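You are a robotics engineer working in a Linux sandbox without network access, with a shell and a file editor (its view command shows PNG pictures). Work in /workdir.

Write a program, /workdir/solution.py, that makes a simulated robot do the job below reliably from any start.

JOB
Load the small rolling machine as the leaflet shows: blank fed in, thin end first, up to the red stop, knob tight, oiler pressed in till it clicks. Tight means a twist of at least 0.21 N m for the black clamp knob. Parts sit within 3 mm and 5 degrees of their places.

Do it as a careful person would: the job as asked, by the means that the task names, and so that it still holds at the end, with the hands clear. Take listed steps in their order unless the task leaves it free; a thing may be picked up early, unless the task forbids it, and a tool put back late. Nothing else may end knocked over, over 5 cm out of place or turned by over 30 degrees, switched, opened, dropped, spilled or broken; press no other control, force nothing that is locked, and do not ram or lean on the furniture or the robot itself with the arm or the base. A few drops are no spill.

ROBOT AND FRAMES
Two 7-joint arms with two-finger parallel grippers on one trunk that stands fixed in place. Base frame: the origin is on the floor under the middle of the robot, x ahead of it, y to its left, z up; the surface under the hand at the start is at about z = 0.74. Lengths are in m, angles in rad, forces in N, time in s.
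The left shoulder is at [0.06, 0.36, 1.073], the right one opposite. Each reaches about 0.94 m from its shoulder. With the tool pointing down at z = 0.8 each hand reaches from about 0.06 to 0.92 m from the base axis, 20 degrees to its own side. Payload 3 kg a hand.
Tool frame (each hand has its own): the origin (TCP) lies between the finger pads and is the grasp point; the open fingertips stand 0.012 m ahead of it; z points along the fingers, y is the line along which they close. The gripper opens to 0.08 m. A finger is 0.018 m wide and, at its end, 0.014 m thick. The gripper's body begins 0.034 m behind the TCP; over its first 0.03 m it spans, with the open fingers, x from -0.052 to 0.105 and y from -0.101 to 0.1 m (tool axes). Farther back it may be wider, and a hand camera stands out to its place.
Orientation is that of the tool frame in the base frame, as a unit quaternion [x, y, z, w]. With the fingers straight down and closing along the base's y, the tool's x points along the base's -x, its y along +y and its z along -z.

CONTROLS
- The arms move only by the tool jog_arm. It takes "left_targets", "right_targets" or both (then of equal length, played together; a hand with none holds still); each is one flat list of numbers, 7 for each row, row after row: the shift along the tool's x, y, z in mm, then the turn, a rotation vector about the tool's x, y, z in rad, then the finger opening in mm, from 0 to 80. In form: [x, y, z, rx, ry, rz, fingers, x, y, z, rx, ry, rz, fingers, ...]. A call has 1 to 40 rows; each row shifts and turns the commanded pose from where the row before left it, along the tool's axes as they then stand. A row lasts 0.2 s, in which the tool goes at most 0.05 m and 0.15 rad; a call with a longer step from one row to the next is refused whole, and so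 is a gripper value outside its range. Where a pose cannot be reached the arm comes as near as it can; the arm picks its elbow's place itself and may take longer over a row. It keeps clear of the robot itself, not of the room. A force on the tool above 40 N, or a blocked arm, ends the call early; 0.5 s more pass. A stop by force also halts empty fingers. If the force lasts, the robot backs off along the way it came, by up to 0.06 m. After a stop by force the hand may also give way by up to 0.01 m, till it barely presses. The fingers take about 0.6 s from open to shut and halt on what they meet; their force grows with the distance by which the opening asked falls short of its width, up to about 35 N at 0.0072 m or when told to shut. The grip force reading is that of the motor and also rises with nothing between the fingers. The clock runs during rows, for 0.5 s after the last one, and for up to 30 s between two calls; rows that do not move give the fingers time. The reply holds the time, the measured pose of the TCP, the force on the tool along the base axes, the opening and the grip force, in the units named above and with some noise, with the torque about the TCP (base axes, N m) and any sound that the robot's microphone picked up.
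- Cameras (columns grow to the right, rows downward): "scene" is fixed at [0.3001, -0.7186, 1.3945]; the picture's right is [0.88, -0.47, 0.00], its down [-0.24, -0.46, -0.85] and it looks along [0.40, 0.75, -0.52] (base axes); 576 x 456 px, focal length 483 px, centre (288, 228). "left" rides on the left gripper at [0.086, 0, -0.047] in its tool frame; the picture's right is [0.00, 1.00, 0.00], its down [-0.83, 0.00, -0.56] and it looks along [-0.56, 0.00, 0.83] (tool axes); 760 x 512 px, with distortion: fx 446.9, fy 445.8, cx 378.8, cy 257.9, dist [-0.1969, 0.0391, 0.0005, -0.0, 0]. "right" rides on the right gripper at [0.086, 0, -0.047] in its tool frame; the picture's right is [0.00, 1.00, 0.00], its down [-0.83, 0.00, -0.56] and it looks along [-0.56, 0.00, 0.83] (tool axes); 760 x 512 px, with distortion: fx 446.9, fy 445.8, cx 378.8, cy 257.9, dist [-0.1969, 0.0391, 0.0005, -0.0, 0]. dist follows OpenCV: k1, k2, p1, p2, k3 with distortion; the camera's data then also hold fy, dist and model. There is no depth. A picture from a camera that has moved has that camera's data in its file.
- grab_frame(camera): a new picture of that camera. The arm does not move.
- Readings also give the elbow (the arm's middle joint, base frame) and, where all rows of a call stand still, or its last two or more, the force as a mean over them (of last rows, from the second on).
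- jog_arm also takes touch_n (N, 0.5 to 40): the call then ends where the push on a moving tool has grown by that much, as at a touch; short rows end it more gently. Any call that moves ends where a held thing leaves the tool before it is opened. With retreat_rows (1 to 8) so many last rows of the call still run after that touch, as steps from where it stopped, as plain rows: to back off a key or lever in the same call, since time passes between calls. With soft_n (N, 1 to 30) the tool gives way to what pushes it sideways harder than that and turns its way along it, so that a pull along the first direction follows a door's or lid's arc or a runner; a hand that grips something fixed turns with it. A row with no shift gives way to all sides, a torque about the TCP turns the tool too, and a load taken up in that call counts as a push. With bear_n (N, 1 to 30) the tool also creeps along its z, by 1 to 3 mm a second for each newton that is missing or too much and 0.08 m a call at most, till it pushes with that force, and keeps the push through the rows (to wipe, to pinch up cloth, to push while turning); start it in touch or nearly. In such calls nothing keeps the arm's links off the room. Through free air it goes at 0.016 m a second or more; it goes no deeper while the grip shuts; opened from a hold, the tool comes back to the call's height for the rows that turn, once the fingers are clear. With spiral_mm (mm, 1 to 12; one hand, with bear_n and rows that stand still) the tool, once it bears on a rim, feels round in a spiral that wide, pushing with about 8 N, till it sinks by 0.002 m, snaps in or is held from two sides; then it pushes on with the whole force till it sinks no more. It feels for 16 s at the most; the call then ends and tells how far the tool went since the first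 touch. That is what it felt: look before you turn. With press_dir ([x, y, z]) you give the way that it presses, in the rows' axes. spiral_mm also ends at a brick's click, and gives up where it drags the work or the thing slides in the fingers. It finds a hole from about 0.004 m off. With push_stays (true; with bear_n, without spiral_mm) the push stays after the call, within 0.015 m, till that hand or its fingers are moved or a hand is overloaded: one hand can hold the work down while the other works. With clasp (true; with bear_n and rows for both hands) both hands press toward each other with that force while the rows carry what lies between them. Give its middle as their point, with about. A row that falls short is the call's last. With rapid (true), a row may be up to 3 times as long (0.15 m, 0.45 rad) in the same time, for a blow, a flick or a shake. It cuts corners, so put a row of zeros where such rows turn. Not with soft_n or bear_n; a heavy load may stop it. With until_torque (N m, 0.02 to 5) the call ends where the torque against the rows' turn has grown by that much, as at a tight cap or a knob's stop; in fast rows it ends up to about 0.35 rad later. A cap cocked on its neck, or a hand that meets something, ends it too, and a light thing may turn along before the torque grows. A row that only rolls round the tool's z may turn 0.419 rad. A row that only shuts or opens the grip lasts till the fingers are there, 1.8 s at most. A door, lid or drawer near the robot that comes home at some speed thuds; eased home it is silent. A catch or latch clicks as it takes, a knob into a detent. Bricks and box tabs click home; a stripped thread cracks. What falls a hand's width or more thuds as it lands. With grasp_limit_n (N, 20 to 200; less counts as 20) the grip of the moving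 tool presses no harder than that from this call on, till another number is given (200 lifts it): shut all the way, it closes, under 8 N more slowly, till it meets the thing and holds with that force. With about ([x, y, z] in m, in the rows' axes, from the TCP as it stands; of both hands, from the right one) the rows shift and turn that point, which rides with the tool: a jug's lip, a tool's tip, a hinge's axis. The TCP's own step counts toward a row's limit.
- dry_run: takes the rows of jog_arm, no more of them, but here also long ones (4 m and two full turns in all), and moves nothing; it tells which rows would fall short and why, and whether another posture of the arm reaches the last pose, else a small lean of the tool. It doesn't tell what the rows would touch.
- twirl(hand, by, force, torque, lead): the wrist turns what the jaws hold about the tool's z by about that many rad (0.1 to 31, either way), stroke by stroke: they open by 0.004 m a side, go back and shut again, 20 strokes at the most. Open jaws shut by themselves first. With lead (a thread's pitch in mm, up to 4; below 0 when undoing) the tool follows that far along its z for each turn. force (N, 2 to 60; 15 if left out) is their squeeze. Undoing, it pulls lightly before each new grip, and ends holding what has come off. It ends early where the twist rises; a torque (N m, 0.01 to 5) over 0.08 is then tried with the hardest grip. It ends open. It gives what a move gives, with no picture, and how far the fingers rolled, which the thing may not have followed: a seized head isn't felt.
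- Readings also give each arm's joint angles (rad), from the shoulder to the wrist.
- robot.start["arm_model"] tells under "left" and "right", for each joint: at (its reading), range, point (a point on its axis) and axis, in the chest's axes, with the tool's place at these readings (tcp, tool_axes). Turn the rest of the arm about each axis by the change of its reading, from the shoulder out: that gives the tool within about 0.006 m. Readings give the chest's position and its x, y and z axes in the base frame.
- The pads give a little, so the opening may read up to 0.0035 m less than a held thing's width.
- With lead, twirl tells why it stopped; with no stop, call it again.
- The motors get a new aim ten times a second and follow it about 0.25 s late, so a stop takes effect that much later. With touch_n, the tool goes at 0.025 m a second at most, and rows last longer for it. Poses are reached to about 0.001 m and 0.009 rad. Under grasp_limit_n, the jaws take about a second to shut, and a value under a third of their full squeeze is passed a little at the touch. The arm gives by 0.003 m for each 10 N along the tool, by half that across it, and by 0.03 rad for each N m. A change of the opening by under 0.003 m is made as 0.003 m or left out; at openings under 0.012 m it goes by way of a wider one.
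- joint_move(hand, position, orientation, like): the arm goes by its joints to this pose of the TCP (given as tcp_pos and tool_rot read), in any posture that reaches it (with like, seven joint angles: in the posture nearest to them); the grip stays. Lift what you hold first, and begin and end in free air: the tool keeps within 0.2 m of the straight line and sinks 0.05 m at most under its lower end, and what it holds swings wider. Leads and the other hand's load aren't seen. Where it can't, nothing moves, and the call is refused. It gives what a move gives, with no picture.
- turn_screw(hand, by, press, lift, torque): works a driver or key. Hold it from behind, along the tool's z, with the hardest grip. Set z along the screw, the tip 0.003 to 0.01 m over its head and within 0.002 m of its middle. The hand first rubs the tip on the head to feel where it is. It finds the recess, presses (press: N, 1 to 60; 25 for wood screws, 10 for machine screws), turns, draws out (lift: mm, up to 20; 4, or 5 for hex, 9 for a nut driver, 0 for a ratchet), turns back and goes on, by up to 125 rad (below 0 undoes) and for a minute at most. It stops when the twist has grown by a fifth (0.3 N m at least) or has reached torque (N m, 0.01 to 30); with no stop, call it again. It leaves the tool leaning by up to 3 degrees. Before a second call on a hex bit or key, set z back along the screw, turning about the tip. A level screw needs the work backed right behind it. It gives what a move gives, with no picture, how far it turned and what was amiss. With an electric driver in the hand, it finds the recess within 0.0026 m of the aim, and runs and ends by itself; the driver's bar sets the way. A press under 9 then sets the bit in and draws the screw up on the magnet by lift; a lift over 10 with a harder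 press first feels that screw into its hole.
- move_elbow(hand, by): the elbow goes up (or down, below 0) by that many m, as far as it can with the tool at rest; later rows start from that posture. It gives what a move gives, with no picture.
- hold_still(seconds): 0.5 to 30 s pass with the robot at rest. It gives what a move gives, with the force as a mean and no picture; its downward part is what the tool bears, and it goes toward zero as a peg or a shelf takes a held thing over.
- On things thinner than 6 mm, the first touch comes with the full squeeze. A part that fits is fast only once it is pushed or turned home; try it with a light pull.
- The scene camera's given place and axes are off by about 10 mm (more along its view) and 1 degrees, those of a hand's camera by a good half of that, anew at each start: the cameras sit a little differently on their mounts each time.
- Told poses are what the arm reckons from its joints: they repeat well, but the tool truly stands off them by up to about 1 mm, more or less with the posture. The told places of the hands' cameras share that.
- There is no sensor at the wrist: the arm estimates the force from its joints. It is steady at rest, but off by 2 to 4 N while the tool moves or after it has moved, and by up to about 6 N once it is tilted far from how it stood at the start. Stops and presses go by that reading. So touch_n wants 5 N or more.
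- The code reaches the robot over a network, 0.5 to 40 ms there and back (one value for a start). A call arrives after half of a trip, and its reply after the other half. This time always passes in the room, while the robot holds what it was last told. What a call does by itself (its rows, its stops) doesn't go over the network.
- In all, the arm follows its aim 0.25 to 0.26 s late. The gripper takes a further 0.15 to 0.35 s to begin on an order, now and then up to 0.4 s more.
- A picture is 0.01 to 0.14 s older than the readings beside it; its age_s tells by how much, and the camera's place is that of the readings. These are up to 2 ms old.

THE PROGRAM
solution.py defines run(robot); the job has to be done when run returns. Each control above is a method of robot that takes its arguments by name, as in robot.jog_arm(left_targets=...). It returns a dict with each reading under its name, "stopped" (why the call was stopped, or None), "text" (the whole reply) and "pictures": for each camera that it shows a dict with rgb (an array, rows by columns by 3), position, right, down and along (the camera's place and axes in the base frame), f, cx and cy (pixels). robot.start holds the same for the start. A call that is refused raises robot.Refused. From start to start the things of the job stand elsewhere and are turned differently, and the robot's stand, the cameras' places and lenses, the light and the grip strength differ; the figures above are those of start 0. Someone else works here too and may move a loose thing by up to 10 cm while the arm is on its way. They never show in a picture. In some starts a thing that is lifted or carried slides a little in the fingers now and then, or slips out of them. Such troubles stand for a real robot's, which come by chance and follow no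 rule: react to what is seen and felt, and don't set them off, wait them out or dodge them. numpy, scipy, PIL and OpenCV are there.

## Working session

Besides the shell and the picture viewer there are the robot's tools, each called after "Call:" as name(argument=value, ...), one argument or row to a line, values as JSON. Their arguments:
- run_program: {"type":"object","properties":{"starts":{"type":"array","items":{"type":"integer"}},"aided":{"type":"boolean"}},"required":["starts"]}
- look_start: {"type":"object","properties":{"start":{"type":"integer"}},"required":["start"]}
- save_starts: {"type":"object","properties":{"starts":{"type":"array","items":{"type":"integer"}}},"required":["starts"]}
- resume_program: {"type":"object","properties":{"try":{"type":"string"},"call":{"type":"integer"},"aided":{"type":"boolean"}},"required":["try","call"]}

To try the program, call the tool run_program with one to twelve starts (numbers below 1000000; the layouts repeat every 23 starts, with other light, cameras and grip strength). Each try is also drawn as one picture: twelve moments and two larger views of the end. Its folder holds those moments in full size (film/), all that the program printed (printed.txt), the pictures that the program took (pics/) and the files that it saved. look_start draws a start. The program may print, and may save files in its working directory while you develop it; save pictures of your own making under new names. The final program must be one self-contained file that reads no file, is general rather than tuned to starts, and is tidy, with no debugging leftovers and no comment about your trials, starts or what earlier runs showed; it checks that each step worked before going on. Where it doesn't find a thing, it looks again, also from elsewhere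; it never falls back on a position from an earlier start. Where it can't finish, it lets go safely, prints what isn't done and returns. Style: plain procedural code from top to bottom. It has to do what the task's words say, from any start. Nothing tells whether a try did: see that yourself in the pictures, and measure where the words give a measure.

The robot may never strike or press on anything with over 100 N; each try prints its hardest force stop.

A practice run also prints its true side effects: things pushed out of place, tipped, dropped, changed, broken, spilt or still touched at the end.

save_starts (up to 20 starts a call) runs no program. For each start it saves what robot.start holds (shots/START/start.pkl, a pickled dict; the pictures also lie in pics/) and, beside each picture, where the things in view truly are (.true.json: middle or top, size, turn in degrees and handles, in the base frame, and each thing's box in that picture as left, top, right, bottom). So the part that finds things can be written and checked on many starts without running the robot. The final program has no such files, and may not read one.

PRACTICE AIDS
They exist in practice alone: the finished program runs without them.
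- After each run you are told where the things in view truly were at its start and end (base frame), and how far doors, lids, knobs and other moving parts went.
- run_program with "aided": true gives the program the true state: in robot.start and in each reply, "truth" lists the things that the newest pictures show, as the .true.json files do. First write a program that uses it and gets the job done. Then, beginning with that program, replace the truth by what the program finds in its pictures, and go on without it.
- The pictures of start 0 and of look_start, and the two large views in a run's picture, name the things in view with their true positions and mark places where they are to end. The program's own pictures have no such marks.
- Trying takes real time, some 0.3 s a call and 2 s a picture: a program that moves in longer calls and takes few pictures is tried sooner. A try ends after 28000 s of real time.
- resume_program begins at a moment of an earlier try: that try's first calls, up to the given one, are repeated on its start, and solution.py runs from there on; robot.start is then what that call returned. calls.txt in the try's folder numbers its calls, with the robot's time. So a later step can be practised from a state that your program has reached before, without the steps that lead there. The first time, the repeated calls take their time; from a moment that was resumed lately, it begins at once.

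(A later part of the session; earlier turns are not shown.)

```bash
cd /workdir && ls -la . src tools dev runs && cat src/10_geom.py
```

```text
.:
total 52
drwxr-xr-x 10 agent agent 4096 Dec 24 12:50 .
drwxr-xr-x 22 root  root  4096 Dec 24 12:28 ..
drwxr-xr-x  2 agent agent 4096 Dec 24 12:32 dev
drwxr-xr-x  2 agent agent 4096 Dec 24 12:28 pics
drwxr-xr-x  6 agent agent 4096 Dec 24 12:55 runs
drwxr-xr-x 25 agent agent 4096 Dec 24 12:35 shots
-rw-r--r--  1 agent agent 4172 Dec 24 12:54 solution.py
drwxr-xr-x  2 agent agent 4096 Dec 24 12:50 src
drwxr-xr-x  3 agent agent 4096 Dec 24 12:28 start0
drwxr-xr-x  2 agent agent 4096 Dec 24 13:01 tools
drwxr-xr-x  2 agent agent 4096 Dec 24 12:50 view

dev:
total 12
drwxr-xr-x  2 agent agent 4096 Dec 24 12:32 .
drwxr-xr-x 10 agent agent 4096 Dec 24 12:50 ..
-rw-r--r--  1 agent agent 3087 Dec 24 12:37 base0.py

runs:
total 24
drwxr-xr-x  6 agent agent 4096 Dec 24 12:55 .
drwxr-xr-x 10 agent agent 4096 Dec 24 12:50 ..
drwxr-xr-x  4 agent agent 4096 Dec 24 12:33 002_start0
drwxr-xr-x  4 agent agent 4096 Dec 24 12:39 004_start19
drwxr-xr-x  4 agent agent 4096 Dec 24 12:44 005_start19
drwxr-xr-x  4 agent agent 4096 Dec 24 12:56 006_start4

src:
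total 40
drwxr-xr-x  2 agent agent  4096 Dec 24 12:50 .
drwxr-xr-x 10 agent agent  4096 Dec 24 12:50 ..
-rw-r--r--  1 agent agent  7453 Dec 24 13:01 10_geom.py
-rw-r--r--  1 agent agent  4202 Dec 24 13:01 20_models.py
-rw-r--r--  1 agent agent 14139 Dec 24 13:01 30_see.py

tools:
total 44
drwxr-xr-x  2 agent agent 4096 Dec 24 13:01 .
drwxr-xr-x 10 agent agent 4096 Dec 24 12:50 ..
-rw-r--r--  1 agent agent 4748 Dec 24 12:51 cal19.pkl
-rw-r--r--  1 agent agent 2368 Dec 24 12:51 dims.py
-rw-r--r--  1 agent agent 1566 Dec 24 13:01 lib.py
-rw-r--r--  1 agent agent  813 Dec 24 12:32 mont.py
-rw-r--r--  1 agent agent 1790 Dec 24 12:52 parts19.pkl
-rw-r--r--  1 agent agent  385 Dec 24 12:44 pk.py
-rw-r--r--  1 agent agent 6766 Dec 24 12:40 tri.py
import cv2
import numpy as np
from scipy import ndimage
from scipy.spatial import ConvexHull
from scipy.spatial.transform import Rotation

# ---------------------------------------------------------------- poses (4 x 4, lengths in mm)

EX, EY, EZ = np.eye(3)


def unit(v):
    return np.asarray(v, float) / np.linalg.norm(v)


def frame(place=(0, 0, 0), axes=np.eye(3)):
    pose = np.eye(4)
    pose[:3, :3], pose[:3, 3] = axes, place
    return pose


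def shift(x, y, z):
    return frame((x, y, z))


def rot(vector):
    return cv2.Rodrigues(np.asarray(vector, float).copy())[0]


def rotvec(axes):
    return Rotation.from_matrix(axes[:3, :3]).as_rotvec()


def turn(axis, degrees):
    return frame(axes=rot(unit(axis) * np.radians(degrees)))


def inv(pose):
    return frame(-pose[:3, :3].T @ pose[:3, 3], pose[:3, :3].T)


def carry(pose, points):
    return np.asarray(points, float) @ pose[:3, :3].T + pose[:3, 3]


def nudged(pose, step):
    """The pose after a shift and a turn (six numbers) in its own axes."""
    return pose @ frame(step[:3], rot(step[3:]))


def raised(pose, by):
    return shift(0, 0, by) @ pose


def angle_between(a, b):
    return np.degrees(np.arccos(np.clip(unit(a) @ unit(b), -1, 1)))


def upright(pose, own_axis, direction):
    """The pose turned about its origin, by the least angle, till its own axis has that direction."""
    now = pose[:3, :3] @ own_axis
    axis = np.cross(now, direction)
    if np.linalg.norm(axis) < 1e-9:
        return pose.copy()
    return frame(pose[:3, 3], turn(axis, angle_between(now, direction))[:3, :3] @ pose[:3, :3])


# ---------------------------------------------------------------- shapes made of convex solids

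def solid(corners, fitted=True):
    """A convex solid. The edges of a fitted one are looked for in the pictures."""
    corners = np.asarray(corners, float)
    hull = ConvexHull(corners)
    edges = []
    for i, triangle in enumerate(hull.simplices):
        for k, j in enumerate(hull.neighbors[i]):
            a, b = hull.equations[i, :3], hull.equations[j, :3]
            if fitted and j > i and a @ b < 0.99999:
                edges.append((*corners[np.delete(triangle, k)], a, b))
    first = np.unique(hull.equations.round(4) + 0.0, axis=0, return_index=True)[1]
    return {"corners": corners, "planes": hull.equations[first], "edges": edges,
            "triangles": corners[hull.simplices], "middle": corners.mean(0),
            "radius": np.linalg.norm(corners - corners.mean(0), axis=1).max() + 2}


def block(x0, x1, y0, y1, z0, z1, fitted=True):
    return solid([(x, y, z) for x in (x0, x1) for y in (y0, y1) for z in (z0, z1)], fitted)


def prism(outline, y0, y1, fitted=True):
    """An outline in x and z, drawn out along y."""
    return solid([(x, y, z) for x, z in outline for y in (y0, y1)], fitted)


def ring(centre, axis, radius, count=24):
    u = unit(np.cross(axis, EX if abs(axis[0]) < 0.9 else EY))
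    angles = np.arange(count) * 2 * np.pi / count
    return centre + radius * (np.outer(np.cos(angles), u) + np.outer(np.sin(angles), np.cross(axis, u)))


def lathe(origin, axis, profile, fitted=True, count=24):
    """A turned solid; the profile lists (distance along the axis, radius)."""
    return solid(np.vstack([ring(np.add(origin, axis * s), axis, r, count) for s, r in profile]), fitted)


def vee(x, half, notch, apex, y0, y1, z0, z1, fitted=True):
    """The two halves of a block with a V notch along y."""
    return [prism([(x, z0), (x + s * half, z0), (x + s * half, z1), (x + s * notch, z1), (x, apex)], y0, y1, fitted)
            for s in (-1, 1)]


def mark(points, normal):
    """A closed line on a face: the rim of a pocket, a hole or a screw head."""
    points = np.asarray(points, float)
    return [(a, b, normal, normal) for a, b in zip(points, np.roll(points, -1, 0))]


def pocket(x, y, z, dx, dy):
    return mark([(x + a * dx / 2, y + b * dy / 2, z) for a, b in ((-1, -1), (1, -1), (1, 1), (-1, 1))], EZ)


def hole(centre, axis, radius):
    return mark(ring(np.array(centre, float), axis, radius, 16), axis)


def depth_in(model, points):
    """How deep each point lies in the model's solids; below 0 outside them."""
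    over = points @ model["planes"][:, :3].T + model["planes"][:, 3]
    return -np.maximum.reduceat(over, model["firsts"], axis=1).min(1)


def make_model(solids, marks=(), spacing=2.0):
    """Gathers solids into one rigid thing, with points spread along its edges and over its faces."""
    model = {"solids": solids, "planes": np.vstack([s["planes"] for s in solids]),
             "firsts": np.cumsum([0] + [len(s["planes"]) for s in solids[:-1]]),
             "corners": np.vstack([s["corners"] for s in solids]), "slack": 0.4}
    low, high = model["corners"].min(0), model["corners"].max(0)
    model["middle"], model["radius"] = (low + high) / 2, np.linalg.norm(high - low) / 2
    rows = [np.zeros((0, 13))]
    for source, edges in enumerate([s["edges"] for s in solids] + list(marks)):
        for a, b, n1, n2 in edges:
            count = max(1, round(np.linalg.norm(b - a) / spacing))
            at = a + np.outer((np.arange(count) + 0.5) / count, b - a)
            rows.append(np.hstack([at, np.tile([*unit(b - a), *n1, *n2, source], (count, 1))]))
    rows = np.vstack(rows)
    at, n1, n2 = rows[:, :3], rows[:, 6:9], rows[:, 9:12]
    cosine = (n1 * n2).sum(1, keepdims=True)
    bend = np.maximum(np.sqrt(np.maximum(1 - cosine ** 2, 0)), 1e-6)
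    keep = depth_in(model, at) < 0.2
    for a, b in ((n1, n2), (n2, n1)):
        beyond = at + 0.4 * (b - a * cosine) / bend
        flush = (depth_in(model, beyond - 0.05 * a) > 0) & (depth_in(model, beyond + 0.05 * a) < 0)
        keep &= ~flush | (bend[:, 0] < 0.01)
    rows = rows[keep]
    model.update(at=rows[:, :3], way=rows[:, 3:6], n1=rows[:, 6:9], n2=rows[:, 9:12], source=rows[:, 12],
                 sharp=((cosine[:, 0] < 0.85) | (bend[:, 0] < 0.01))[keep])
    return model


def skin(solids, spacing):
    """Points spread over the faces of some solids."""
    points = []
    for a, b, c in np.vstack([s["triangles"] for s in solids]):
        n = int(np.ceil(max(np.linalg.norm(b - a), np.linalg.norm(c - a), np.linalg.norm(c - b)) / spacing * 1.5))
        u, v = np.nonzero(np.add.outer(np.arange(n + 1), np.arange(n + 1)) <= n)
        points.append(a + np.outer(u / n, b - a) + np.outer(v / n, c - a))
    points = np.vstack(points)
    return points[np.unique(np.round(points / spacing), axis=0, return_index=True)[1]]


def hidden_by(model, pose, points, eye):
    """Which points the model hides from the eye."""
    back = inv(pose)
    points, eye = carry(back, points), carry(back, eye)
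    rays = points - eye
    length = np.linalg.norm(rays, axis=1)
    hidden = np.zeros(len(points), bool)
    for part in model["solids"]:
        to_middle = part["middle"] - eye
        along = rays @ to_middle / length
        near = np.nonzero((to_middle @ to_middle - along ** 2 < part["radius"] ** 2) & ~hidden
                          & (along - part["radius"] < length))[0]
        if len(near):
            rate = rays[near] @ part["planes"][:, :3].T
            rate[np.abs(rate) < 1e-9] = 1e-9
            meet = -(part["planes"][:, :3] @ eye + part["planes"][:, 3] + model["slack"]) / rate
            enter = np.where(rate < 0, meet, 0).max(1)
            hidden[near] = np.maximum(enter, 0) < np.where(rate > 0, meet, 1).min(1).clip(max=1)
    return hidden
```

```bash
cd /workdir && cat src/20_models.py src/30_see.py
```

```text
# ---------------------------------------------------------------- the things of the job
# The machine's frame lies on the bench top; its y is the way in which the blank is fed.

AXIS_Z, FLOOR_Z = 68.0, 16.0          # heights of the feed axis and of all pockets' floors
RAIL_Z, PLATE_Z = 22.0, 28.0
REST_YS = (-101.7, -197.8)
STUD = np.array([22.4, -258.0, 92.0])
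SOCKET = np.array([0.0, -6.2, 109.0])
STOP_Y, GUARD_Y, HOLDER_Y = 89.0, 44.7, -19.3

MACHINE = make_model([
    block(-35, 48, -301, -22, 0, FLOOR_Z, False),
    block(-33.5, 47.3, -300, -23, FLOOR_Z, RAIL_Z),
    block(-98, 98, -22, 210, 0, FLOOR_Z, False),
    block(-96.2, 96.2, -23.3, 116.3, FLOOR_Z, PLATE_Z),
    block(-90, 90, 118, 208, FLOOR_Z, 118, False),
    block(-93, 93, 116, 210, 118, 123),
    block(-26, 26, HOLDER_Y, 6.7, PLATE_Z, 100.2),
    lathe(SOCKET, EZ, [(-9, 8), (0, 8)]),
    lathe(STUD, EZ, [(-76, 4), (0, 4)]),
    *[lathe((x, 0, AXIS_Z), EY, profile, False, 12) for x in (-42, 42)
      for profile in ([(25, 37), (65, 37)], [(65, 10), (110, 10)], [(109, 19), (118, 19)], [(17, 16), (25, 16)])],
    block(-122, -78, -370, -70, 0, 4),
    *vee(-100, 17, 13, 16, -143, -127, 4, 29, False), *vee(-100, 17, 13, 16, -313, -297, 4, 29, False),
    block(-181, -129, 17, 129, 0, 4),
    lathe((-155, 38.6, 0), EZ, [(4, 11), (15.5, 11)]),
    *vee(-155, 22, 18, 8, 100, 123, 4, 26, False),
], [
    *[pocket(0, y, RAIL_Z, 40.6, 24.6) for y in REST_YS], pocket(10.9, STUD[1], RAIL_Z, 50.6, 36.6),
    pocket(0, STOP_Y, PLATE_Z, 20.6, 20.6), *[pocket(x, GUARD_Y, PLATE_Z, 5.8, 57.4) for x in (-86.5, 86.5)],
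    hole((0, HOLDER_Y, AXIS_Z), -EY, 14), hole((0, 6, AXIS_Z), EY, 14), hole(SOCKET, EZ, 4),
    *[hole((x, y, PLATE_Z + 0.4), EZ, 4.5) for x in (-84, 84) for y in (-9.5, 103)],
], 3.0)

# Each part's z is its axis or its upright; standing parts have their origin under the foot.
def turned(*profiles):
    return [lathe((0, 0, 0), EZ, profile) for profile in profiles]


def star(z, radius):
    angles = np.radians(np.add.outer(np.arange(6) * 60, (-13, -5, 5, 13))).ravel()
    radii = radius * np.tile((0.94, 1, 1, 0.94), 6)
    return np.c_[radii * np.cos(angles), radii * np.sin(angles), np.full(24, z)]


MODELS = {
    "rest": make_model(vee(0, 20, 13, 44, -12, 12, 0, 57)),
    "stop": make_model([block(-10, 10, -10, 10, 0, 89)] + turned([(89, 10.5), (91.5, 13), (110, 13), (112, 11)])),
    "bush": make_model(turned([(-11, 17), (0, 17)], [(0, 13), (25, 13), (27, 11.5)])),
    "blank": make_model(turned([(-150, 7), (127, 7), (130, 4.5)], [(130, 4.5), (150, 4.5)])),
    "pusher": make_model([block(-25, 25, -18, 18, 0, 68), lathe((-11, 0, 54), EY, [(18, 7), (31, 7), (35, 5.5)])],
                         [hole((11.5, 0, 68), EZ, 4.6)]),
    "knob": make_model(turned([(0, 8.7), (9.5, 8.7)]) + [solid(np.vstack([star(9.5, 16.4), star(20.5, 16.4), star(22, 14.5)]))]),
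    "oiler": make_model(turned([(0, 3), (1, 3.8), (9, 3.8)], [(9, 7.5), (14, 7.5)], [(14, 9), (16, 12), (18.5, 12)],
                               [(18.5, 11), (41, 11)], [(41, 12), (43.3, 12), (45.5, 5)])),
    "guard": make_model([block(-89, 89, -28, -24, 102.8, 104), block(-89, 89, 24, 28, 102.8, 104)]
                        + turned([(102.5, 6.5), (110, 6.5)], [(110, 6.5), (113, 12), (125, 12), (126, 11)])),
}

LEAFLET = make_model([prism([(0, 0), (0, 3), (189, 265), (193, 265), (193, 0)], -210, 210)], spacing=5.0)

# The hand in the tool's frame, and one finger with its pad on the plane y = 0.
HAND = make_model([
    solid([(x * a, y * b, z) for a in (-1, 1) for b in (-1, 1)
           for x, y, z in ((17, 95, -34), (20, 101, -42), (21, 102, -100), (32, 32, -98), (16, 100, -126))], False),
    block(-52, -20, -17, 17, -83, -45, False),
    prism([(74, -56), (94, -44), (107, -66), (88, -80)], -14, 14, False),
    prism([(86, -58), (90, -70), (28, -100), (24, -88)], -6, 6, False),
    lathe((0, 0, 0), EZ, [(-150, 78), (-106, 78)], False, 12),
])
FINGER = make_model([
    block(-9, 9, 0, 14, -6, 12, False),
    solid([(x * a, y, z) for a in (-1, 1)
           for x, y, z in ((9, 0, -6), (9, 14, 0), (10.5, 8, -22), (10.5, 26, -20), (10.5, 8, -34), (10.5, 26.5, -34))], False),
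])
FINGER["slack"] = -1.5

# ---------------------------------------------------------------- pictures

MOUNT = {"left": np.eye(4), "right": np.eye(4)}       # how each camera truly sits, against how it is told


def make_view(hand, picture, tool, opening):
    """A hand camera's picture with its place, the fingers that hide a part of it, and its colour slopes."""
    u, _, vt = np.linalg.svd(np.array([picture["right"], picture["down"], picture["along"]], float).T)
    rgb = cv2.GaussianBlur(picture["rgb"].astype(np.float32), (0, 0), 0.7)
    level = np.log(rgb + 25)
    gx, gy = (cv2.Sobel(level, cv2.CV_32F, *d, scale=1 / 8) for d in ((1, 0), (0, 1)))
    return {"hand": hand, "told": frame(np.array(picture["position"]) * 1000, u @ vt), "off": np.eye(4),
            "focal": np.array([picture["f"], picture.get("fy", picture["f"])]),
            "centre": np.array([picture["cx"], picture["cy"]]), "dist": np.array(picture["dist"], float),
            "tool": tool, "fingers": [(FINGER, tool @ turn(EZ, a) @ shift(0, opening / 2, 0)) for a in (0, 180)],
            "rgb": rgb, "slopes": np.dstack([(gx * gx).mean(2), (gx * gy).mean(2), (gy * gy).mean(2)])}


def camera(view):
    return view["told"] @ MOUNT[view["hand"]] @ view["off"]


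def project(view, points):
    """The pixels of these points, and which of them lie in the picture."""
    local = carry(inv(camera(view)), points)
    depth = np.maximum(local[..., 2], 1.0)
    x, y = (local[..., 0] / depth).clip(-1.5, 1.5), (local[..., 1] / depth).clip(-1.5, 1.5)
    k1, k2, p1, p2, k3 = view["dist"]
    r2 = x * x + y * y
    bulge = 1 + r2 * (k1 + r2 * (k2 + r2 * k3))
    pixels = np.stack([x * bulge + 2 * p1 * x * y + p2 * (r2 + 2 * x * x),
                       y * bulge + 2 * p2 * x * y + p1 * (r2 + 2 * y * y)], -1) * view["focal"] + view["centre"]
    inside = (local[..., 2] > 20) & (pixels > 4).all(-1) & (pixels < np.array(view["rgb"].shape[1::-1]) - 5).all(-1)
    return pixels, inside


def sample(image, pixels):
    flat = pixels.reshape(-1, 2).astype(np.float32)
    padded = np.resize(flat, (len(flat) // 1024 + 1, 1024, 2)) if len(flat) else np.zeros((1, 1, 2), np.float32)
    values = cv2.remap(image, padded, None, cv2.INTER_LINEAR, borderMode=cv2.BORDER_REPLICATE)
    return values.reshape(-1, *image.shape[2:])[:len(flat)].reshape(pixels.shape[:-1] + image.shape[2:])


def seen_edges(model, pose, view, others):
    """The model's edge points that this view shows: their numbers, places, pixels and normals in the picture."""
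    eye = camera(view)[:3, 3]
    to_eye = carry(inv(pose), eye) - model["at"]
    front1, front2 = (to_eye * model["n1"]).sum(1) > 0, (to_eye * model["n2"]).sum(1) > 0
    index = np.nonzero((front1 != front2) | (model["sharp"] & front1))[0]
    points = carry(pose, model["at"][index])
    pixels, keep = project(view, points)
    for other, other_pose in [(model, pose)] + view["fingers"] + others:
        keep[keep] = ~hidden_by(other, other_pose, points[keep], eye)
    index, points, pixels = index[keep], points[keep], pixels[keep]
    way = project(view, points + model["way"][index] @ pose[:3, :3].T)[0] - pixels
    normals = way[:, ::-1] * (1, -1) / (np.linalg.norm(way, axis=1, keepdims=True) + 1e-9)
    return index, points, pixels, normals


def edge_strength(view, pixels, normals):
    xx, xy, yy = np.moveaxis(sample(view["slopes"], pixels), -1, 0)
    nx, ny = normals[..., 0], normals[..., 1]
    across = np.maximum(xx * nx * nx + 2 * xy * nx * ny + yy * ny * ny, 0)
    return np.sqrt(across) - np.sqrt(np.maximum(xx + yy - across, 0))


def best_slide(view, pixels, normals, slide):
    """The shift of a whole outline, up to slide pixels, that lays most of it on edges."""
    pixels, normals = pixels[::len(pixels) // 400 + 1], normals[::len(pixels) // 400 + 1]
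    steps = np.arange(-slide, slide + 1.0)
    strength = edge_strength(view, pixels[:, None] + steps[:, None] * normals[:, None], normals[:, None])
    strength = ndimage.gaussian_filter1d(strength.clip(0, 0.08), 1.0, axis=1)
    shifts = np.stack(np.meshgrid(steps, steps), -1).reshape(-1, 2)
    shifts = shifts[np.linalg.norm(shifts, axis=1) <= slide]
    gain = strength[np.arange(len(pixels)), np.round(shifts @ normals.T).astype(int) + slide].sum(1)
    return shifts[(gain * (1 - 0.1 * np.linalg.norm(shifts, axis=1) / slide)).argmax()]


def match_edges(model, pose, view, others, reach, slide=0):
    """Looks across each edge point, up to reach pixels, for the edge in the picture.

    Gives the points, the pixels by which a shift of each would move it, its offset and a weight."""
    index, points, pixels, normals = seen_edges(model, pose, view, others)
    slid = best_slide(view, pixels, normals, slide) if slide and len(index) else np.zeros(2)
    steps = np.arange(-reach - 1.0, reach + 2)
    strength = edge_strength(view, (pixels + slid)[:, None] + steps[:, None] * normals[:, None], normals[:, None])
    before, here, after = strength[:, :-2], strength[:, 1:-1], strength[:, 2:]
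    merit = np.where((here > before) & (here >= after), np.sqrt(here.clip(0, 0.15)), 0)
    best = (merit * np.exp(-(steps[1:-1] / reach) ** 2)).argmax(1)
    pick = np.arange(len(best)), best
    bend = np.minimum(before[pick] - 2 * here[pick] + after[pick], -1e-9)
    offset = normals @ slid + steps[1:-1][best] + (0.5 * (before[pick] - after[pick]) / bend).clip(-0.5, 0.5)
    weight = np.where(merit[pick] > 0, ((here[pick] - 0.008) / 0.03).clip(0, 1), 0)
    slope = np.stack([((project(view, points + e)[0] - pixels) * normals).sum(1) for e in np.eye(3)], 1)
    return {"index": index, "points": points, "slope": slope, "offset": offset, "weight": weight}


def twist_rows(found, pose):
    """How the offsets change as the points shift along and turn about the axes of that pose."""
    axes = pose[:3, :3]
    return np.hstack([found["slope"] @ axes, np.cross(found["points"] - pose[:3, 3], found["slope"]) @ axes])


def robust_step(rows, offset, weight, stiffness, drift, scale):
    """The step that removes the offsets, held back by a spring to where the fit began; strays count little."""
    step = np.zeros(rows.shape[1])
    for ease in (8, 3, 1.5, 1, 1):
        w = weight / (1 + ((offset - rows @ step) / (scale * ease)) ** 2) ** 2
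        step = np.linalg.solve((rows.T * w) @ rows + np.diag(stiffness), rows.T @ (w * offset) - stiffness * drift)
    return step


def calibrate(machine, views, passes, others):
    """Fits the machine's pose, both cameras' mounts and each view's small error of pose together."""
    hands = list(MOUNT)
    spread = np.r_[50, 50, 3, 1e-4, 1e-4, 0.1, np.tile([5, 5, 5, 0.012, 0.012, 0.012], 2),
                   np.tile([0.4, 0.4, 0.4, 5e-4, 5e-4, 5e-4], len(views))]
    for reach, slide in passes:
        rows, offset, weight = [], [], []
        for i, view in enumerate(views):
            found = match_edges(MACHINE, machine, view, others, reach, slide)
            row = np.zeros((len(found["offset"]), len(spread)))
            k = 6 + 6 * hands.index(view["hand"])
            row[:, :6] = twist_rows(found, machine)
            row[:, k:k + 6] = row[:, 18 + 6 * i:24 + 6 * i] = -twist_rows(found, camera(view))
            rows.append(row), offset.append(found["offset"]), weight.append(found["weight"])
        drift = np.concatenate([np.zeros(6)] + [np.r_[p[:3, 3], rotvec(p)]
                                                for p in [MOUNT[h] for h in hands] + [v["off"] for v in views]])
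        step = robust_step(np.vstack(rows), np.concatenate(offset), 0.2 * np.concatenate(weight),
                           spread ** -2.0, drift, 0.5 + reach / 3).reshape(-1, 6)
        machine = nudged(machine, step[0])
        for hand, change in zip(hands, step[1:3]):
            MOUNT[hand] = nudged(MOUNT[hand], change)
        for view, change in zip(views, step[3:]):
            view["off"] = nudged(view["off"], change)
    return machine


def refine(model, pose, views, others, spread, passes, axes=np.eye(3), pivot=None):
    """Fits a thing's pose to the pictures; spread tells how far it may be off along and about these axes."""
    origin = frame(carry(pose, model["middle"]) if pivot is None else pivot, axes)
    drift = np.zeros(6)
    for reach, slide in passes:
        found = [match_edges(model, pose, v, others, reach, slide) for v in views]
        step = robust_step(np.vstack([twist_rows(f, origin) for f in found]),
                           np.concatenate([f["offset"] for f in found]),
                           0.3 * np.concatenate([f["weight"] for f in found]),
                           np.asarray(spread, float) ** -2, drift, 0.5 + reach / 3)
        moved = nudged(origin, step)
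        pose, origin, drift = moved @ inv(origin) @ pose, frame(moved[:3, 3], axes), drift + step
    return pose


def edge_support(model, pose, views, others):
    """The share of the model's visible edges that the pictures bear out, and how many points were in view."""
    found = [match_edges(model, pose, v, others, 2) for v in views]
    good = np.concatenate([f["weight"] * np.exp(-(f["offset"] / 1.2) ** 2) for f in found])
    return good.sum() / max(len(good), 1), len(good)


# ---------------------------------------------------------------- colours

BENCH_TINT = {}                       # the bench's colour in each camera, against which all others are judged
CELL = 4.0
PLAN_X, PLAN_Y = np.arange(440, 1090, CELL), np.arange(-780, 660, CELL)
PLAN = np.stack(np.meshgrid(PLAN_X, PLAN_Y, indexing="ij"), -1)


def outline_mask(view, things, grow):
    """The pixels that these things cover."""
    mask = np.zeros(view["rgb"].shape[:2], np.uint8)
    for model, pose in things:
        for part in model["solids"]:
            corners = carry(pose, part["corners"])
            if len(corners) <= 12:
                share = np.linspace(0, 1, 7)[:, None, None, None]
                corners = (corners * share + corners[:, None] * (1 - share)).reshape(-1, 3)
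            corners = corners[carry(inv(camera(view)), corners)[:, 2] > 10]
            if len(corners) > 2:
                cv2.fillConvexPoly(mask, cv2.convexHull(project(view, corners)[0].round().astype(np.int32)), 1)
    return cv2.dilate(mask, np.ones((2 * grow + 1,) * 2, np.uint8)) > 0


def colours(view):
    """For each colour of the job, where the picture shows it."""
    if "colours" not in view:
        level = np.log(view["rgb"] + 6)
        tint = np.dstack([level[..., 0] - level[..., 1], level[..., 0] - level[..., 2]])
        free = ~outline_mask(view, view["fingers"], 12)
        if view["hand"] not in BENCH_TINT:
            lit = tint[free & (level[..., 1] > np.percentile(level[..., 1], 30)) & (tint[..., 0] > -0.1)]
            BENCH_TINT[view["hand"]] = np.median(lit[lit[:, 1] > np.percentile(lit[:, 1], 80)], axis=0)
        rg, rb = np.moveaxis(tint - BENCH_TINT[view["hand"]], -1, 0)
        bench = (np.abs(rg) < 0.07) & (np.abs(rb) < 0.15)
        light = level[..., 1] - np.median(level[..., 1][bench] if bench.mean() > 0.02 else level[..., 1])
        red = rg > 0.62
        green = (rg < -0.35) & (rb - rg > -0.12)
        blue = (rb < -0.85) & (rb - rg < -0.4)
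        plain = (rb < -0.17) & ~green & ~blue
        view["free"] = free
        view["colours"] = {"red": red, "green": green, "blue": blue, "bench": bench,
                           "gold": ((rb > 0.25) | (rg > 0.14)) & ~red,
                           "black": plain & (light < -0.55), "grey": plain & (light > -0.7)}
    return view["colours"]


def colour_votes(view, colour, points, blind=None):
    """For each point whether the picture shows that colour there, and whether it can tell."""
    shown = colours(view)[colour]
    pixels, counts = project(view, points)
    column, row = np.moveaxis(np.where(counts[..., None], pixels, 0).round().astype(int), -1, 0)
    counts &= view["free"][row, column] if blind is None else (view["free"] & ~blind)[row, column]
    return shown[row, column] & counts, counts


def plan_view(views, colour, heights, blinds=None):
    """Over the bench, the share of the pictures that show that colour at these heights."""
    points = np.dstack([PLAN, np.broadcast_to(heights, PLAN.shape[:2])])
    votes = [colour_votes(v, colour, points, b) for v, b in zip(views, blinds or [None] * len(views))]
    return (np.sum([v[0] for v in votes], 0) / (np.sum([v[1] for v in votes], 0) + 0.3)).astype(np.float32)


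def best_overlay(patches, yaws, z):
    """Where a pattern of rectangles, each on its plan view and with its weight, fits best: the score and the pose."""
    size = int(max(np.abs(box).max() for _, box, _ in patches) * 1.2 / CELL) + 2
    x, y = np.meshgrid(*[np.arange(-size, size + 1) * CELL] * 2, indexing="ij")
    best = -np.inf, None
    for yaw in yaws:
        c, s = np.cos(np.radians(yaw)), np.sin(np.radians(yaw))
        u, v = c * x + s * y, c * y - s * x
        score = 0
        for plan, (x0, x1, y0, y1), weight in patches:
            kernel = ((u >= x0) & (u <= x1) & (v >= y0) & (v <= y1)).astype(np.float32)
            score = score + cv2.filter2D(plan, -1, kernel * weight / kernel.sum(), borderType=cv2.BORDER_CONSTANT)
        if score.max() > best[0]:
            best = score.max(), shift(*PLAN[np.unravel_index(score.argmax(), score.shape)], z) @ turn(EZ, yaw)
    return best


def spot_machine(views, bench_z):
    """The machine by its pattern: a bright rail with dark pockets, the dark lid and the black rack beside it."""
    grey, black = (plan_view(views, c, bench_z + RAIL_Z) for c in ("grey", "black"))
    low_bench, low_black = (plan_view(views, c, bench_z + 2) for c in ("bench", "black"))
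    lid = plan_view(views, "black", bench_z + 123)
    return best_overlay([(grey, (-30, 44, -180, -120), 0.2), (grey, (-92, -60, -20, 10), 0.1),
                         *[(black, (-18, 18, y - 10, y + 10), 0.1) for y in (*REST_YS, STUD[1])],
                         (lid, (-88, 88, 120, 205), 0.15), (low_black, (-120, -80, -365, -75), 0.1),
                         (low_black, (-178, -132, 20, 125), 0.1), (low_bench, (-30, 44, -335, -315), 0.05)],
                        range(-12, 13, 3), bench_z)
```

```bash
cd /workdir && cat tools/lib.py tools/mont.py dev/base0.py solution.py | head -330
```

```text
import sys,pickle,glob,json,time,os
exec(compile(''.join(open(f).read() for f in sorted(glob.glob('/workdir/src/*.py'))),'/tmp/all.py','exec'))
open('/tmp/all.py','w').write(''.join(open(f).read() for f in sorted(glob.glob('/workdir/src/*.py'))))
sys.path.insert(0,'/workdir/tools')
from mont import mont
np.set_printoptions(suppress=True,precision=2,linewidth=190)
def truth(s):
    T={}
    for c in ['scene','left','right']:
        for t in json.load(open(f'/workdir/shots/{s%23}/pics/000_{c}.true.json'))['things']: T[(t['name'],tuple(t['centre']))]=t
    return list(T.values())
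def start_views(s):
    d=pickle.load(open(f'/workdir/shots/{s}/start.pkl','rb'))
    return [make_view(h,d['pictures'][h],frame(np.array(d[h+'_tcp_pos'])*1000,Rotation.from_quat(d[h+'_tool_rot']).as_matrix()),80) for h in('left','right')]
def overlay(v,things,z=1,box=None):
    im=cv2.resize(v['rgb'].clip(0,255).astype(np.uint8)[:,:,::-1],None,fx=z,fy=z,interpolation=cv2.INTER_CUBIC)
    for k,(m,p) in enumerate(things):
        _,_,px,n=seen_edges(m,p,v,things[:k]+things[k+1:])
        for a in px: cv2.circle(im,tuple(np.round(((a+0.5)*z-0.5)*16).astype(int)),10,(255,0,255),-1,cv2.LINE_AA,4)
    if box is not None: im=im[max(0,box[1]*z):box[3]*z,max(0,box[0]*z):box[2]*z]
    return im
def classim(v):
    c=colours(v);im=np.zeros(v['rgb'].shape,np.uint8);im[:]=(255,0,255)
    for k,col in dict(bench=(120,170,190),grey=(200,200,200),black=(0,0,0),gold=(0,220,255),red=(0,0,255),green=(0,200,0),blue=(255,0,0)).items(): im[c[k]]=col
    im[~v['free']]//=2
    return im
import sys, cv2, numpy as np
def mont(files, out, cols, scale=1.0, labels=None):
    ims=[cv2.imread(f) if isinstance(f,str) else f for f in files]
    ims=[cv2.resize(i,None,fx=scale,fy=scale,interpolation=cv2.INTER_AREA if scale<1 else cv2.INTER_CUBIC) for i in ims]
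    h=max(i.shape[0] for i in ims); w=max(i.shape[1] for i in ims)
    rows=(len(ims)+cols-1)//cols
    M=np.zeros((rows*h,cols*w,3),np.uint8)
    for k,i in enumerate(ims):
        r,c=divmod(k,cols); M[r*h:r*h+i.shape[0],c*w:c*w+i.shape[1]]=i
        lab=labels[k] if labels else (files[k][-28:] if isinstance(files[k],str) else str(k))
        cv2.putText(M,lab,(c*w+4,r*h+14),cv2.FONT_HERSHEY_SIMPLEX,0.45,(0,255,255),1)
    cv2.imwrite(out,M)
if __name__=='__main__':
    mont(sys.argv[4:],sys.argv[1],int(sys.argv[2]),float(sys.argv[3]))
import numpy as np, cv2, pickle
from scipy.spatial.transform import Rotation as Rot
DOWN=np.array([[-1.,0,0],[0,1,0],[0,0,-1]])
S={}
def rz(a): return Rot.from_euler('z',a,degrees=True).as_matrix()
def ry(a): return Rot.from_euler('y',a,degrees=True).as_matrix()
def rx(a): return Rot.from_euler('x',a,degrees=True).as_matrix()
def pose(h):
    r=S['r']; return np.array(r[h+'_tcp_pos'],float), Rot.from_quat(r[h+'_tool_rot']).as_matrix()
def rows_to(p0,R0,p1,R1,g,step=0.04,ang=0.13):
    rv=Rot.from_matrix(R0.T@R1).as_rotvec()
    n=max(1,int(np.ceil(max(np.linalg.norm(p1-p0)/step,np.linalg.norm(rv)/ang))))
    out=[];R=R0
    for i in range(n):
        d=R.T@(p1-p0)/n
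        out.append([*(d*1000),*(rv/n),g]); R=R@Rot.from_rotvec(rv/n).as_matrix()
    return out
def goto(h,p,R,g=80,**kw):
    p0,R0=pose(h)
    rows=rows_to(p0,R0,np.array(p,float),R,g)
    for i in range(0,len(rows),40):
        S['r']=S['robot'].jog_arm(**{h+'_targets':[float(v) for r in rows[i:i+40] for v in r]},**kw)
    p1,R1=pose(h)
    print('goto',h,np.round(p,4),'err',np.round((p1-p)*1000,1),np.round(np.degrees(Rot.from_matrix(R1@R.T).as_rotvec()),2),S['r']['stopped'],list(S['r'].get('pictures',{})))
    return S['r']
def cam_pose(c,look,up_hint):
    "tool pose that puts the camera at c looking at look; picture-down along up_hint"
    a=np.array(look,float)-c; a/=np.linalg.norm(a)
    d=np.array(up_hint,float); d-=a*(d@a); d/=np.linalg.norm(d)
    r=np.cross(d,a)
    C=np.array([[0,1,0],[-0.827,0,-0.562],[-0.562,0,0.827]]).T
    R=np.array([r,d,a]).T@C.T
    u,_,vt=np.linalg.svd(R);R=u@vt
    return np.array(c)-R@np.array([0.086,0,-0.047]),R
def snap(cam,name):
    r=S['robot'].grab_frame(camera=cam)
    pickle.dump(r,open(name+'.pkl','wb'))
    return r
def fk(h,q):
    m=S['robot'].start['arm_model'][h]
    R=np.eye(3);t=np.array([0,0,1.073]);ax=[];pt=[]
    for i in range(7):
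        a=np.array(m['axis'][i]);a/=np.linalg.norm(a);p=np.array(m['point'][i])
        ax.append(R@a);pt.append(R@p+t)
        Ri=Rot.from_rotvec(a*(q[i]-m['at'][i])).as_matrix()
        t=t+R@(p-Ri@p);R=R@Ri
    return R@np.array(m['tcp'])+t,R@np.array(m['tool_axes']).T,np.array(ax),np.array(pt)
def reach(h,p,R):
    sh=np.array([0.06,0.36 if h=='left' else -0.36,1.073])
    f=np.array(p)-0.207*R[:,2]-sh
    ax=f@R[:,2];rad=np.linalg.norm(f-ax*R[:,2])
    return 0.7194-np.hypot(ax,rad-0.088)
def home(h):
    goto(h,(0.42,0.40 if h=='left' else -0.40,1.12),DOWN)
def view(h,name,look,az,el,d,roll=0):
    "camera looks along azimuth az (0 = +x), down by el degrees, from distance d"
    a=rz(az)@np.array([np.cos(np.radians(el)),0,-np.sin(np.radians(el))])
    up=rz(az)@np.array([np.sin(np.radians(el)),0,np.cos(np.radians(el))])
    p,R=cam_pose(np.array(look)-a*d,look,up)
    m=reach(h,p,R)
    if m<0.005: print('skip',name,np.round(p,3),m); return
    print(name,'margin',round(m,3))
    p0,R0=pose(h)
    if min(p0[2],p[2])<0.95:
        goto(h,(p0[0],p0[1],max(p0[2],0.97)),R0); goto(h,(p[0],p[1],max(p[2],0.97)),R)
    goto(h,p,R)
    S['robot'].hold_still(seconds=0.5)
    snap(h,name)
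import numpy as np, cv2, pickle
from scipy.spatial.transform import Rotation as Rot
DOWN=np.array([[-1.,0,0],[0,1,0],[0,0,-1]])
S={}
def rz(a): return Rot.from_euler('z',a,degrees=True).as_matrix()
def ry(a): return Rot.from_euler('y',a,degrees=True).as_matrix()
def rx(a): return Rot.from_euler('x',a,degrees=True).as_matrix()
def pose(h):
    r=S['r']; return np.array(r[h+'_tcp_pos'],float), Rot.from_quat(r[h+'_tool_rot']).as_matrix()
def rows_to(p0,R0,p1,R1,g,step=0.04,ang=0.13):
    rv=Rot.from_matrix(R0.T@R1).as_rotvec()
    n=max(1,int(np.ceil(max(np.linalg.norm(p1-p0)/step,np.linalg.norm(rv)/ang))))
    out=[];R=R0
    for i in range(n):
        d=R.T@(p1-p0)/n
        out.append([*(d*1000),*(rv/n),g]); R=R@Rot.from_rotvec(rv/n).as_matrix()
    return out
def goto(h,p,R,g=80,**kw):
    p0,R0=pose(h)
    rows=rows_to(p0,R0,np.array(p,float),R,g)
    for i in range(0,len(rows),40):
        S['r']=S['robot'].jog_arm(**{h+'_targets':[float(v) for r in rows[i:i+40] for v in r]},**kw)
    p1,R1=pose(h)
    print('goto',h,np.round(p,4),'err',np.round((p1-p)*1000,1),np.round(np.degrees(Rot.from_matrix(R1@R.T).as_rotvec()),2),S['r']['stopped'],list(S['r'].get('pictures',{})))
    return S['r']
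def cam_pose(c,look,up_hint):
    "tool pose that puts the camera at c looking at look; picture-down along up_hint"
    a=np.array(look,float)-c; a/=np.linalg.norm(a)
    d=np.array(up_hint,float); d-=a*(d@a); d/=np.linalg.norm(d)
    r=np.cross(d,a)
    C=np.array([[0,1,0],[-0.827,0,-0.562],[-0.562,0,0.827]]).T
    R=np.array([r,d,a]).T@C.T
    u,_,vt=np.linalg.svd(R);R=u@vt
    return np.array(c)-R@np.array([0.086,0,-0.047]),R
def snap(cam,name):
    r=S['robot'].grab_frame(camera=cam)
    pickle.dump(r,open(name+'.pkl','wb'))
    return r
def fk(h,q):
    m=S['robot'].start['arm_model'][h]
    R=np.eye(3);t=np.array([0,0,1.073]);ax=[];pt=[]
    for i in range(7):
        a=np.array(m['axis'][i]);a/=np.linalg.norm(a);p=np.array(m['point'][i])
        ax.append(R@a);pt.append(R@p+t)
        Ri=Rot.from_rotvec(a*(q[i]-m['at'][i])).as_matrix()
        t=t+R@(p-Ri@p);R=R@Ri
    return R@np.array(m['tcp'])+t,R@np.array(m['tool_axes']).T,np.array(ax),np.array(pt)
def reach(h,p,R):
    sh=np.array([0.06,0.36 if h=='left' else -0.36,1.073])
    f=np.array(p)-0.207*R[:,2]-sh
    ax=f@R[:,2];rad=np.linalg.norm(f-ax*R[:,2])
    return 0.7194-np.hypot(ax,rad-0.088)
def home(h):
    goto(h,(0.42,0.40 if h=='left' else -0.40,1.12),DOWN)
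def view(h,name,look,az,el,d,roll=0):
    "camera looks along azimuth az (0 = +x), down by el degrees, from distance d"
    a=rz(az)@np.array([np.cos(np.radians(el)),0,-np.sin(np.radians(el))])
    up=rz(az)@np.array([np.sin(np.radians(el)),0,np.cos(np.radians(el))])
    p,R=cam_pose(np.array(look)-a*d,look,up)
    m=reach(h,p,R)
    if m<0.005: print('skip',name,np.round(p,3),m); return
    print(name,'margin',round(m,3))
    p0,R0=pose(h)
    if min(p0[2],p[2])<0.95:
        goto(h,(p0[0],p0[1],max(p0[2],0.97)),R0); goto(h,(p[0],p[1],max(p[2],0.97)),R)
    goto(h,p,R)
    S['robot'].hold_still(seconds=0.5)
    snap(h,name)
def run(robot):
    S['robot']=robot;S['r']=robot.start
    import time
    home('left');home('right')
    t=time.time()
    r=robot.dry_run(right_targets=[-300,200,100,0,0,0,80, 0,0,0,0,0.5,0,80,0,0,0,0,0,2.5,80,0,0,0,0,0,-5,80,-300,0,0,0,0,0,80]);print(time.time()-t,r)
    r=robot.dry_run(right_targets=[-300,200,100,0,0,0,80, 0,0,0,0,0.5,0,80]);print(time.time()-t,r)
    rng=np.random.default_rng(1);log=[]
    for h in ('left','right'):
        sg=1 if h=='left' else -1
        for k in range(22):
            while 1:
                p=np.array([rng.uniform(.55,.85),sg*rng.uniform(-.05,.45),1.0]);az=rng.uniform(-180,180);tl=rng.uniform(0,50)
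                R=rz(az)@ry(-tl)@rz(-az)@rz(rng.uniform(-80,80))@DOWN
                if reach(h,p,R)>0.004 and (p+R@[.105,0,-.04])[2]>.93: break
            p0,R0=pose(h);q0=S['r'][h+'_joint angles']
            goto(h,p,R);r=S['r']
            log.append((h,p0,R0,q0,p,R,r[h+'_joint angles'],pose(h),r['text'],r['t'],r[h+'_force'],r[h+'_torque']))
        print(r['text'])
        home(h)
    pickle.dump(log,open('log.pkl','wb'))
```

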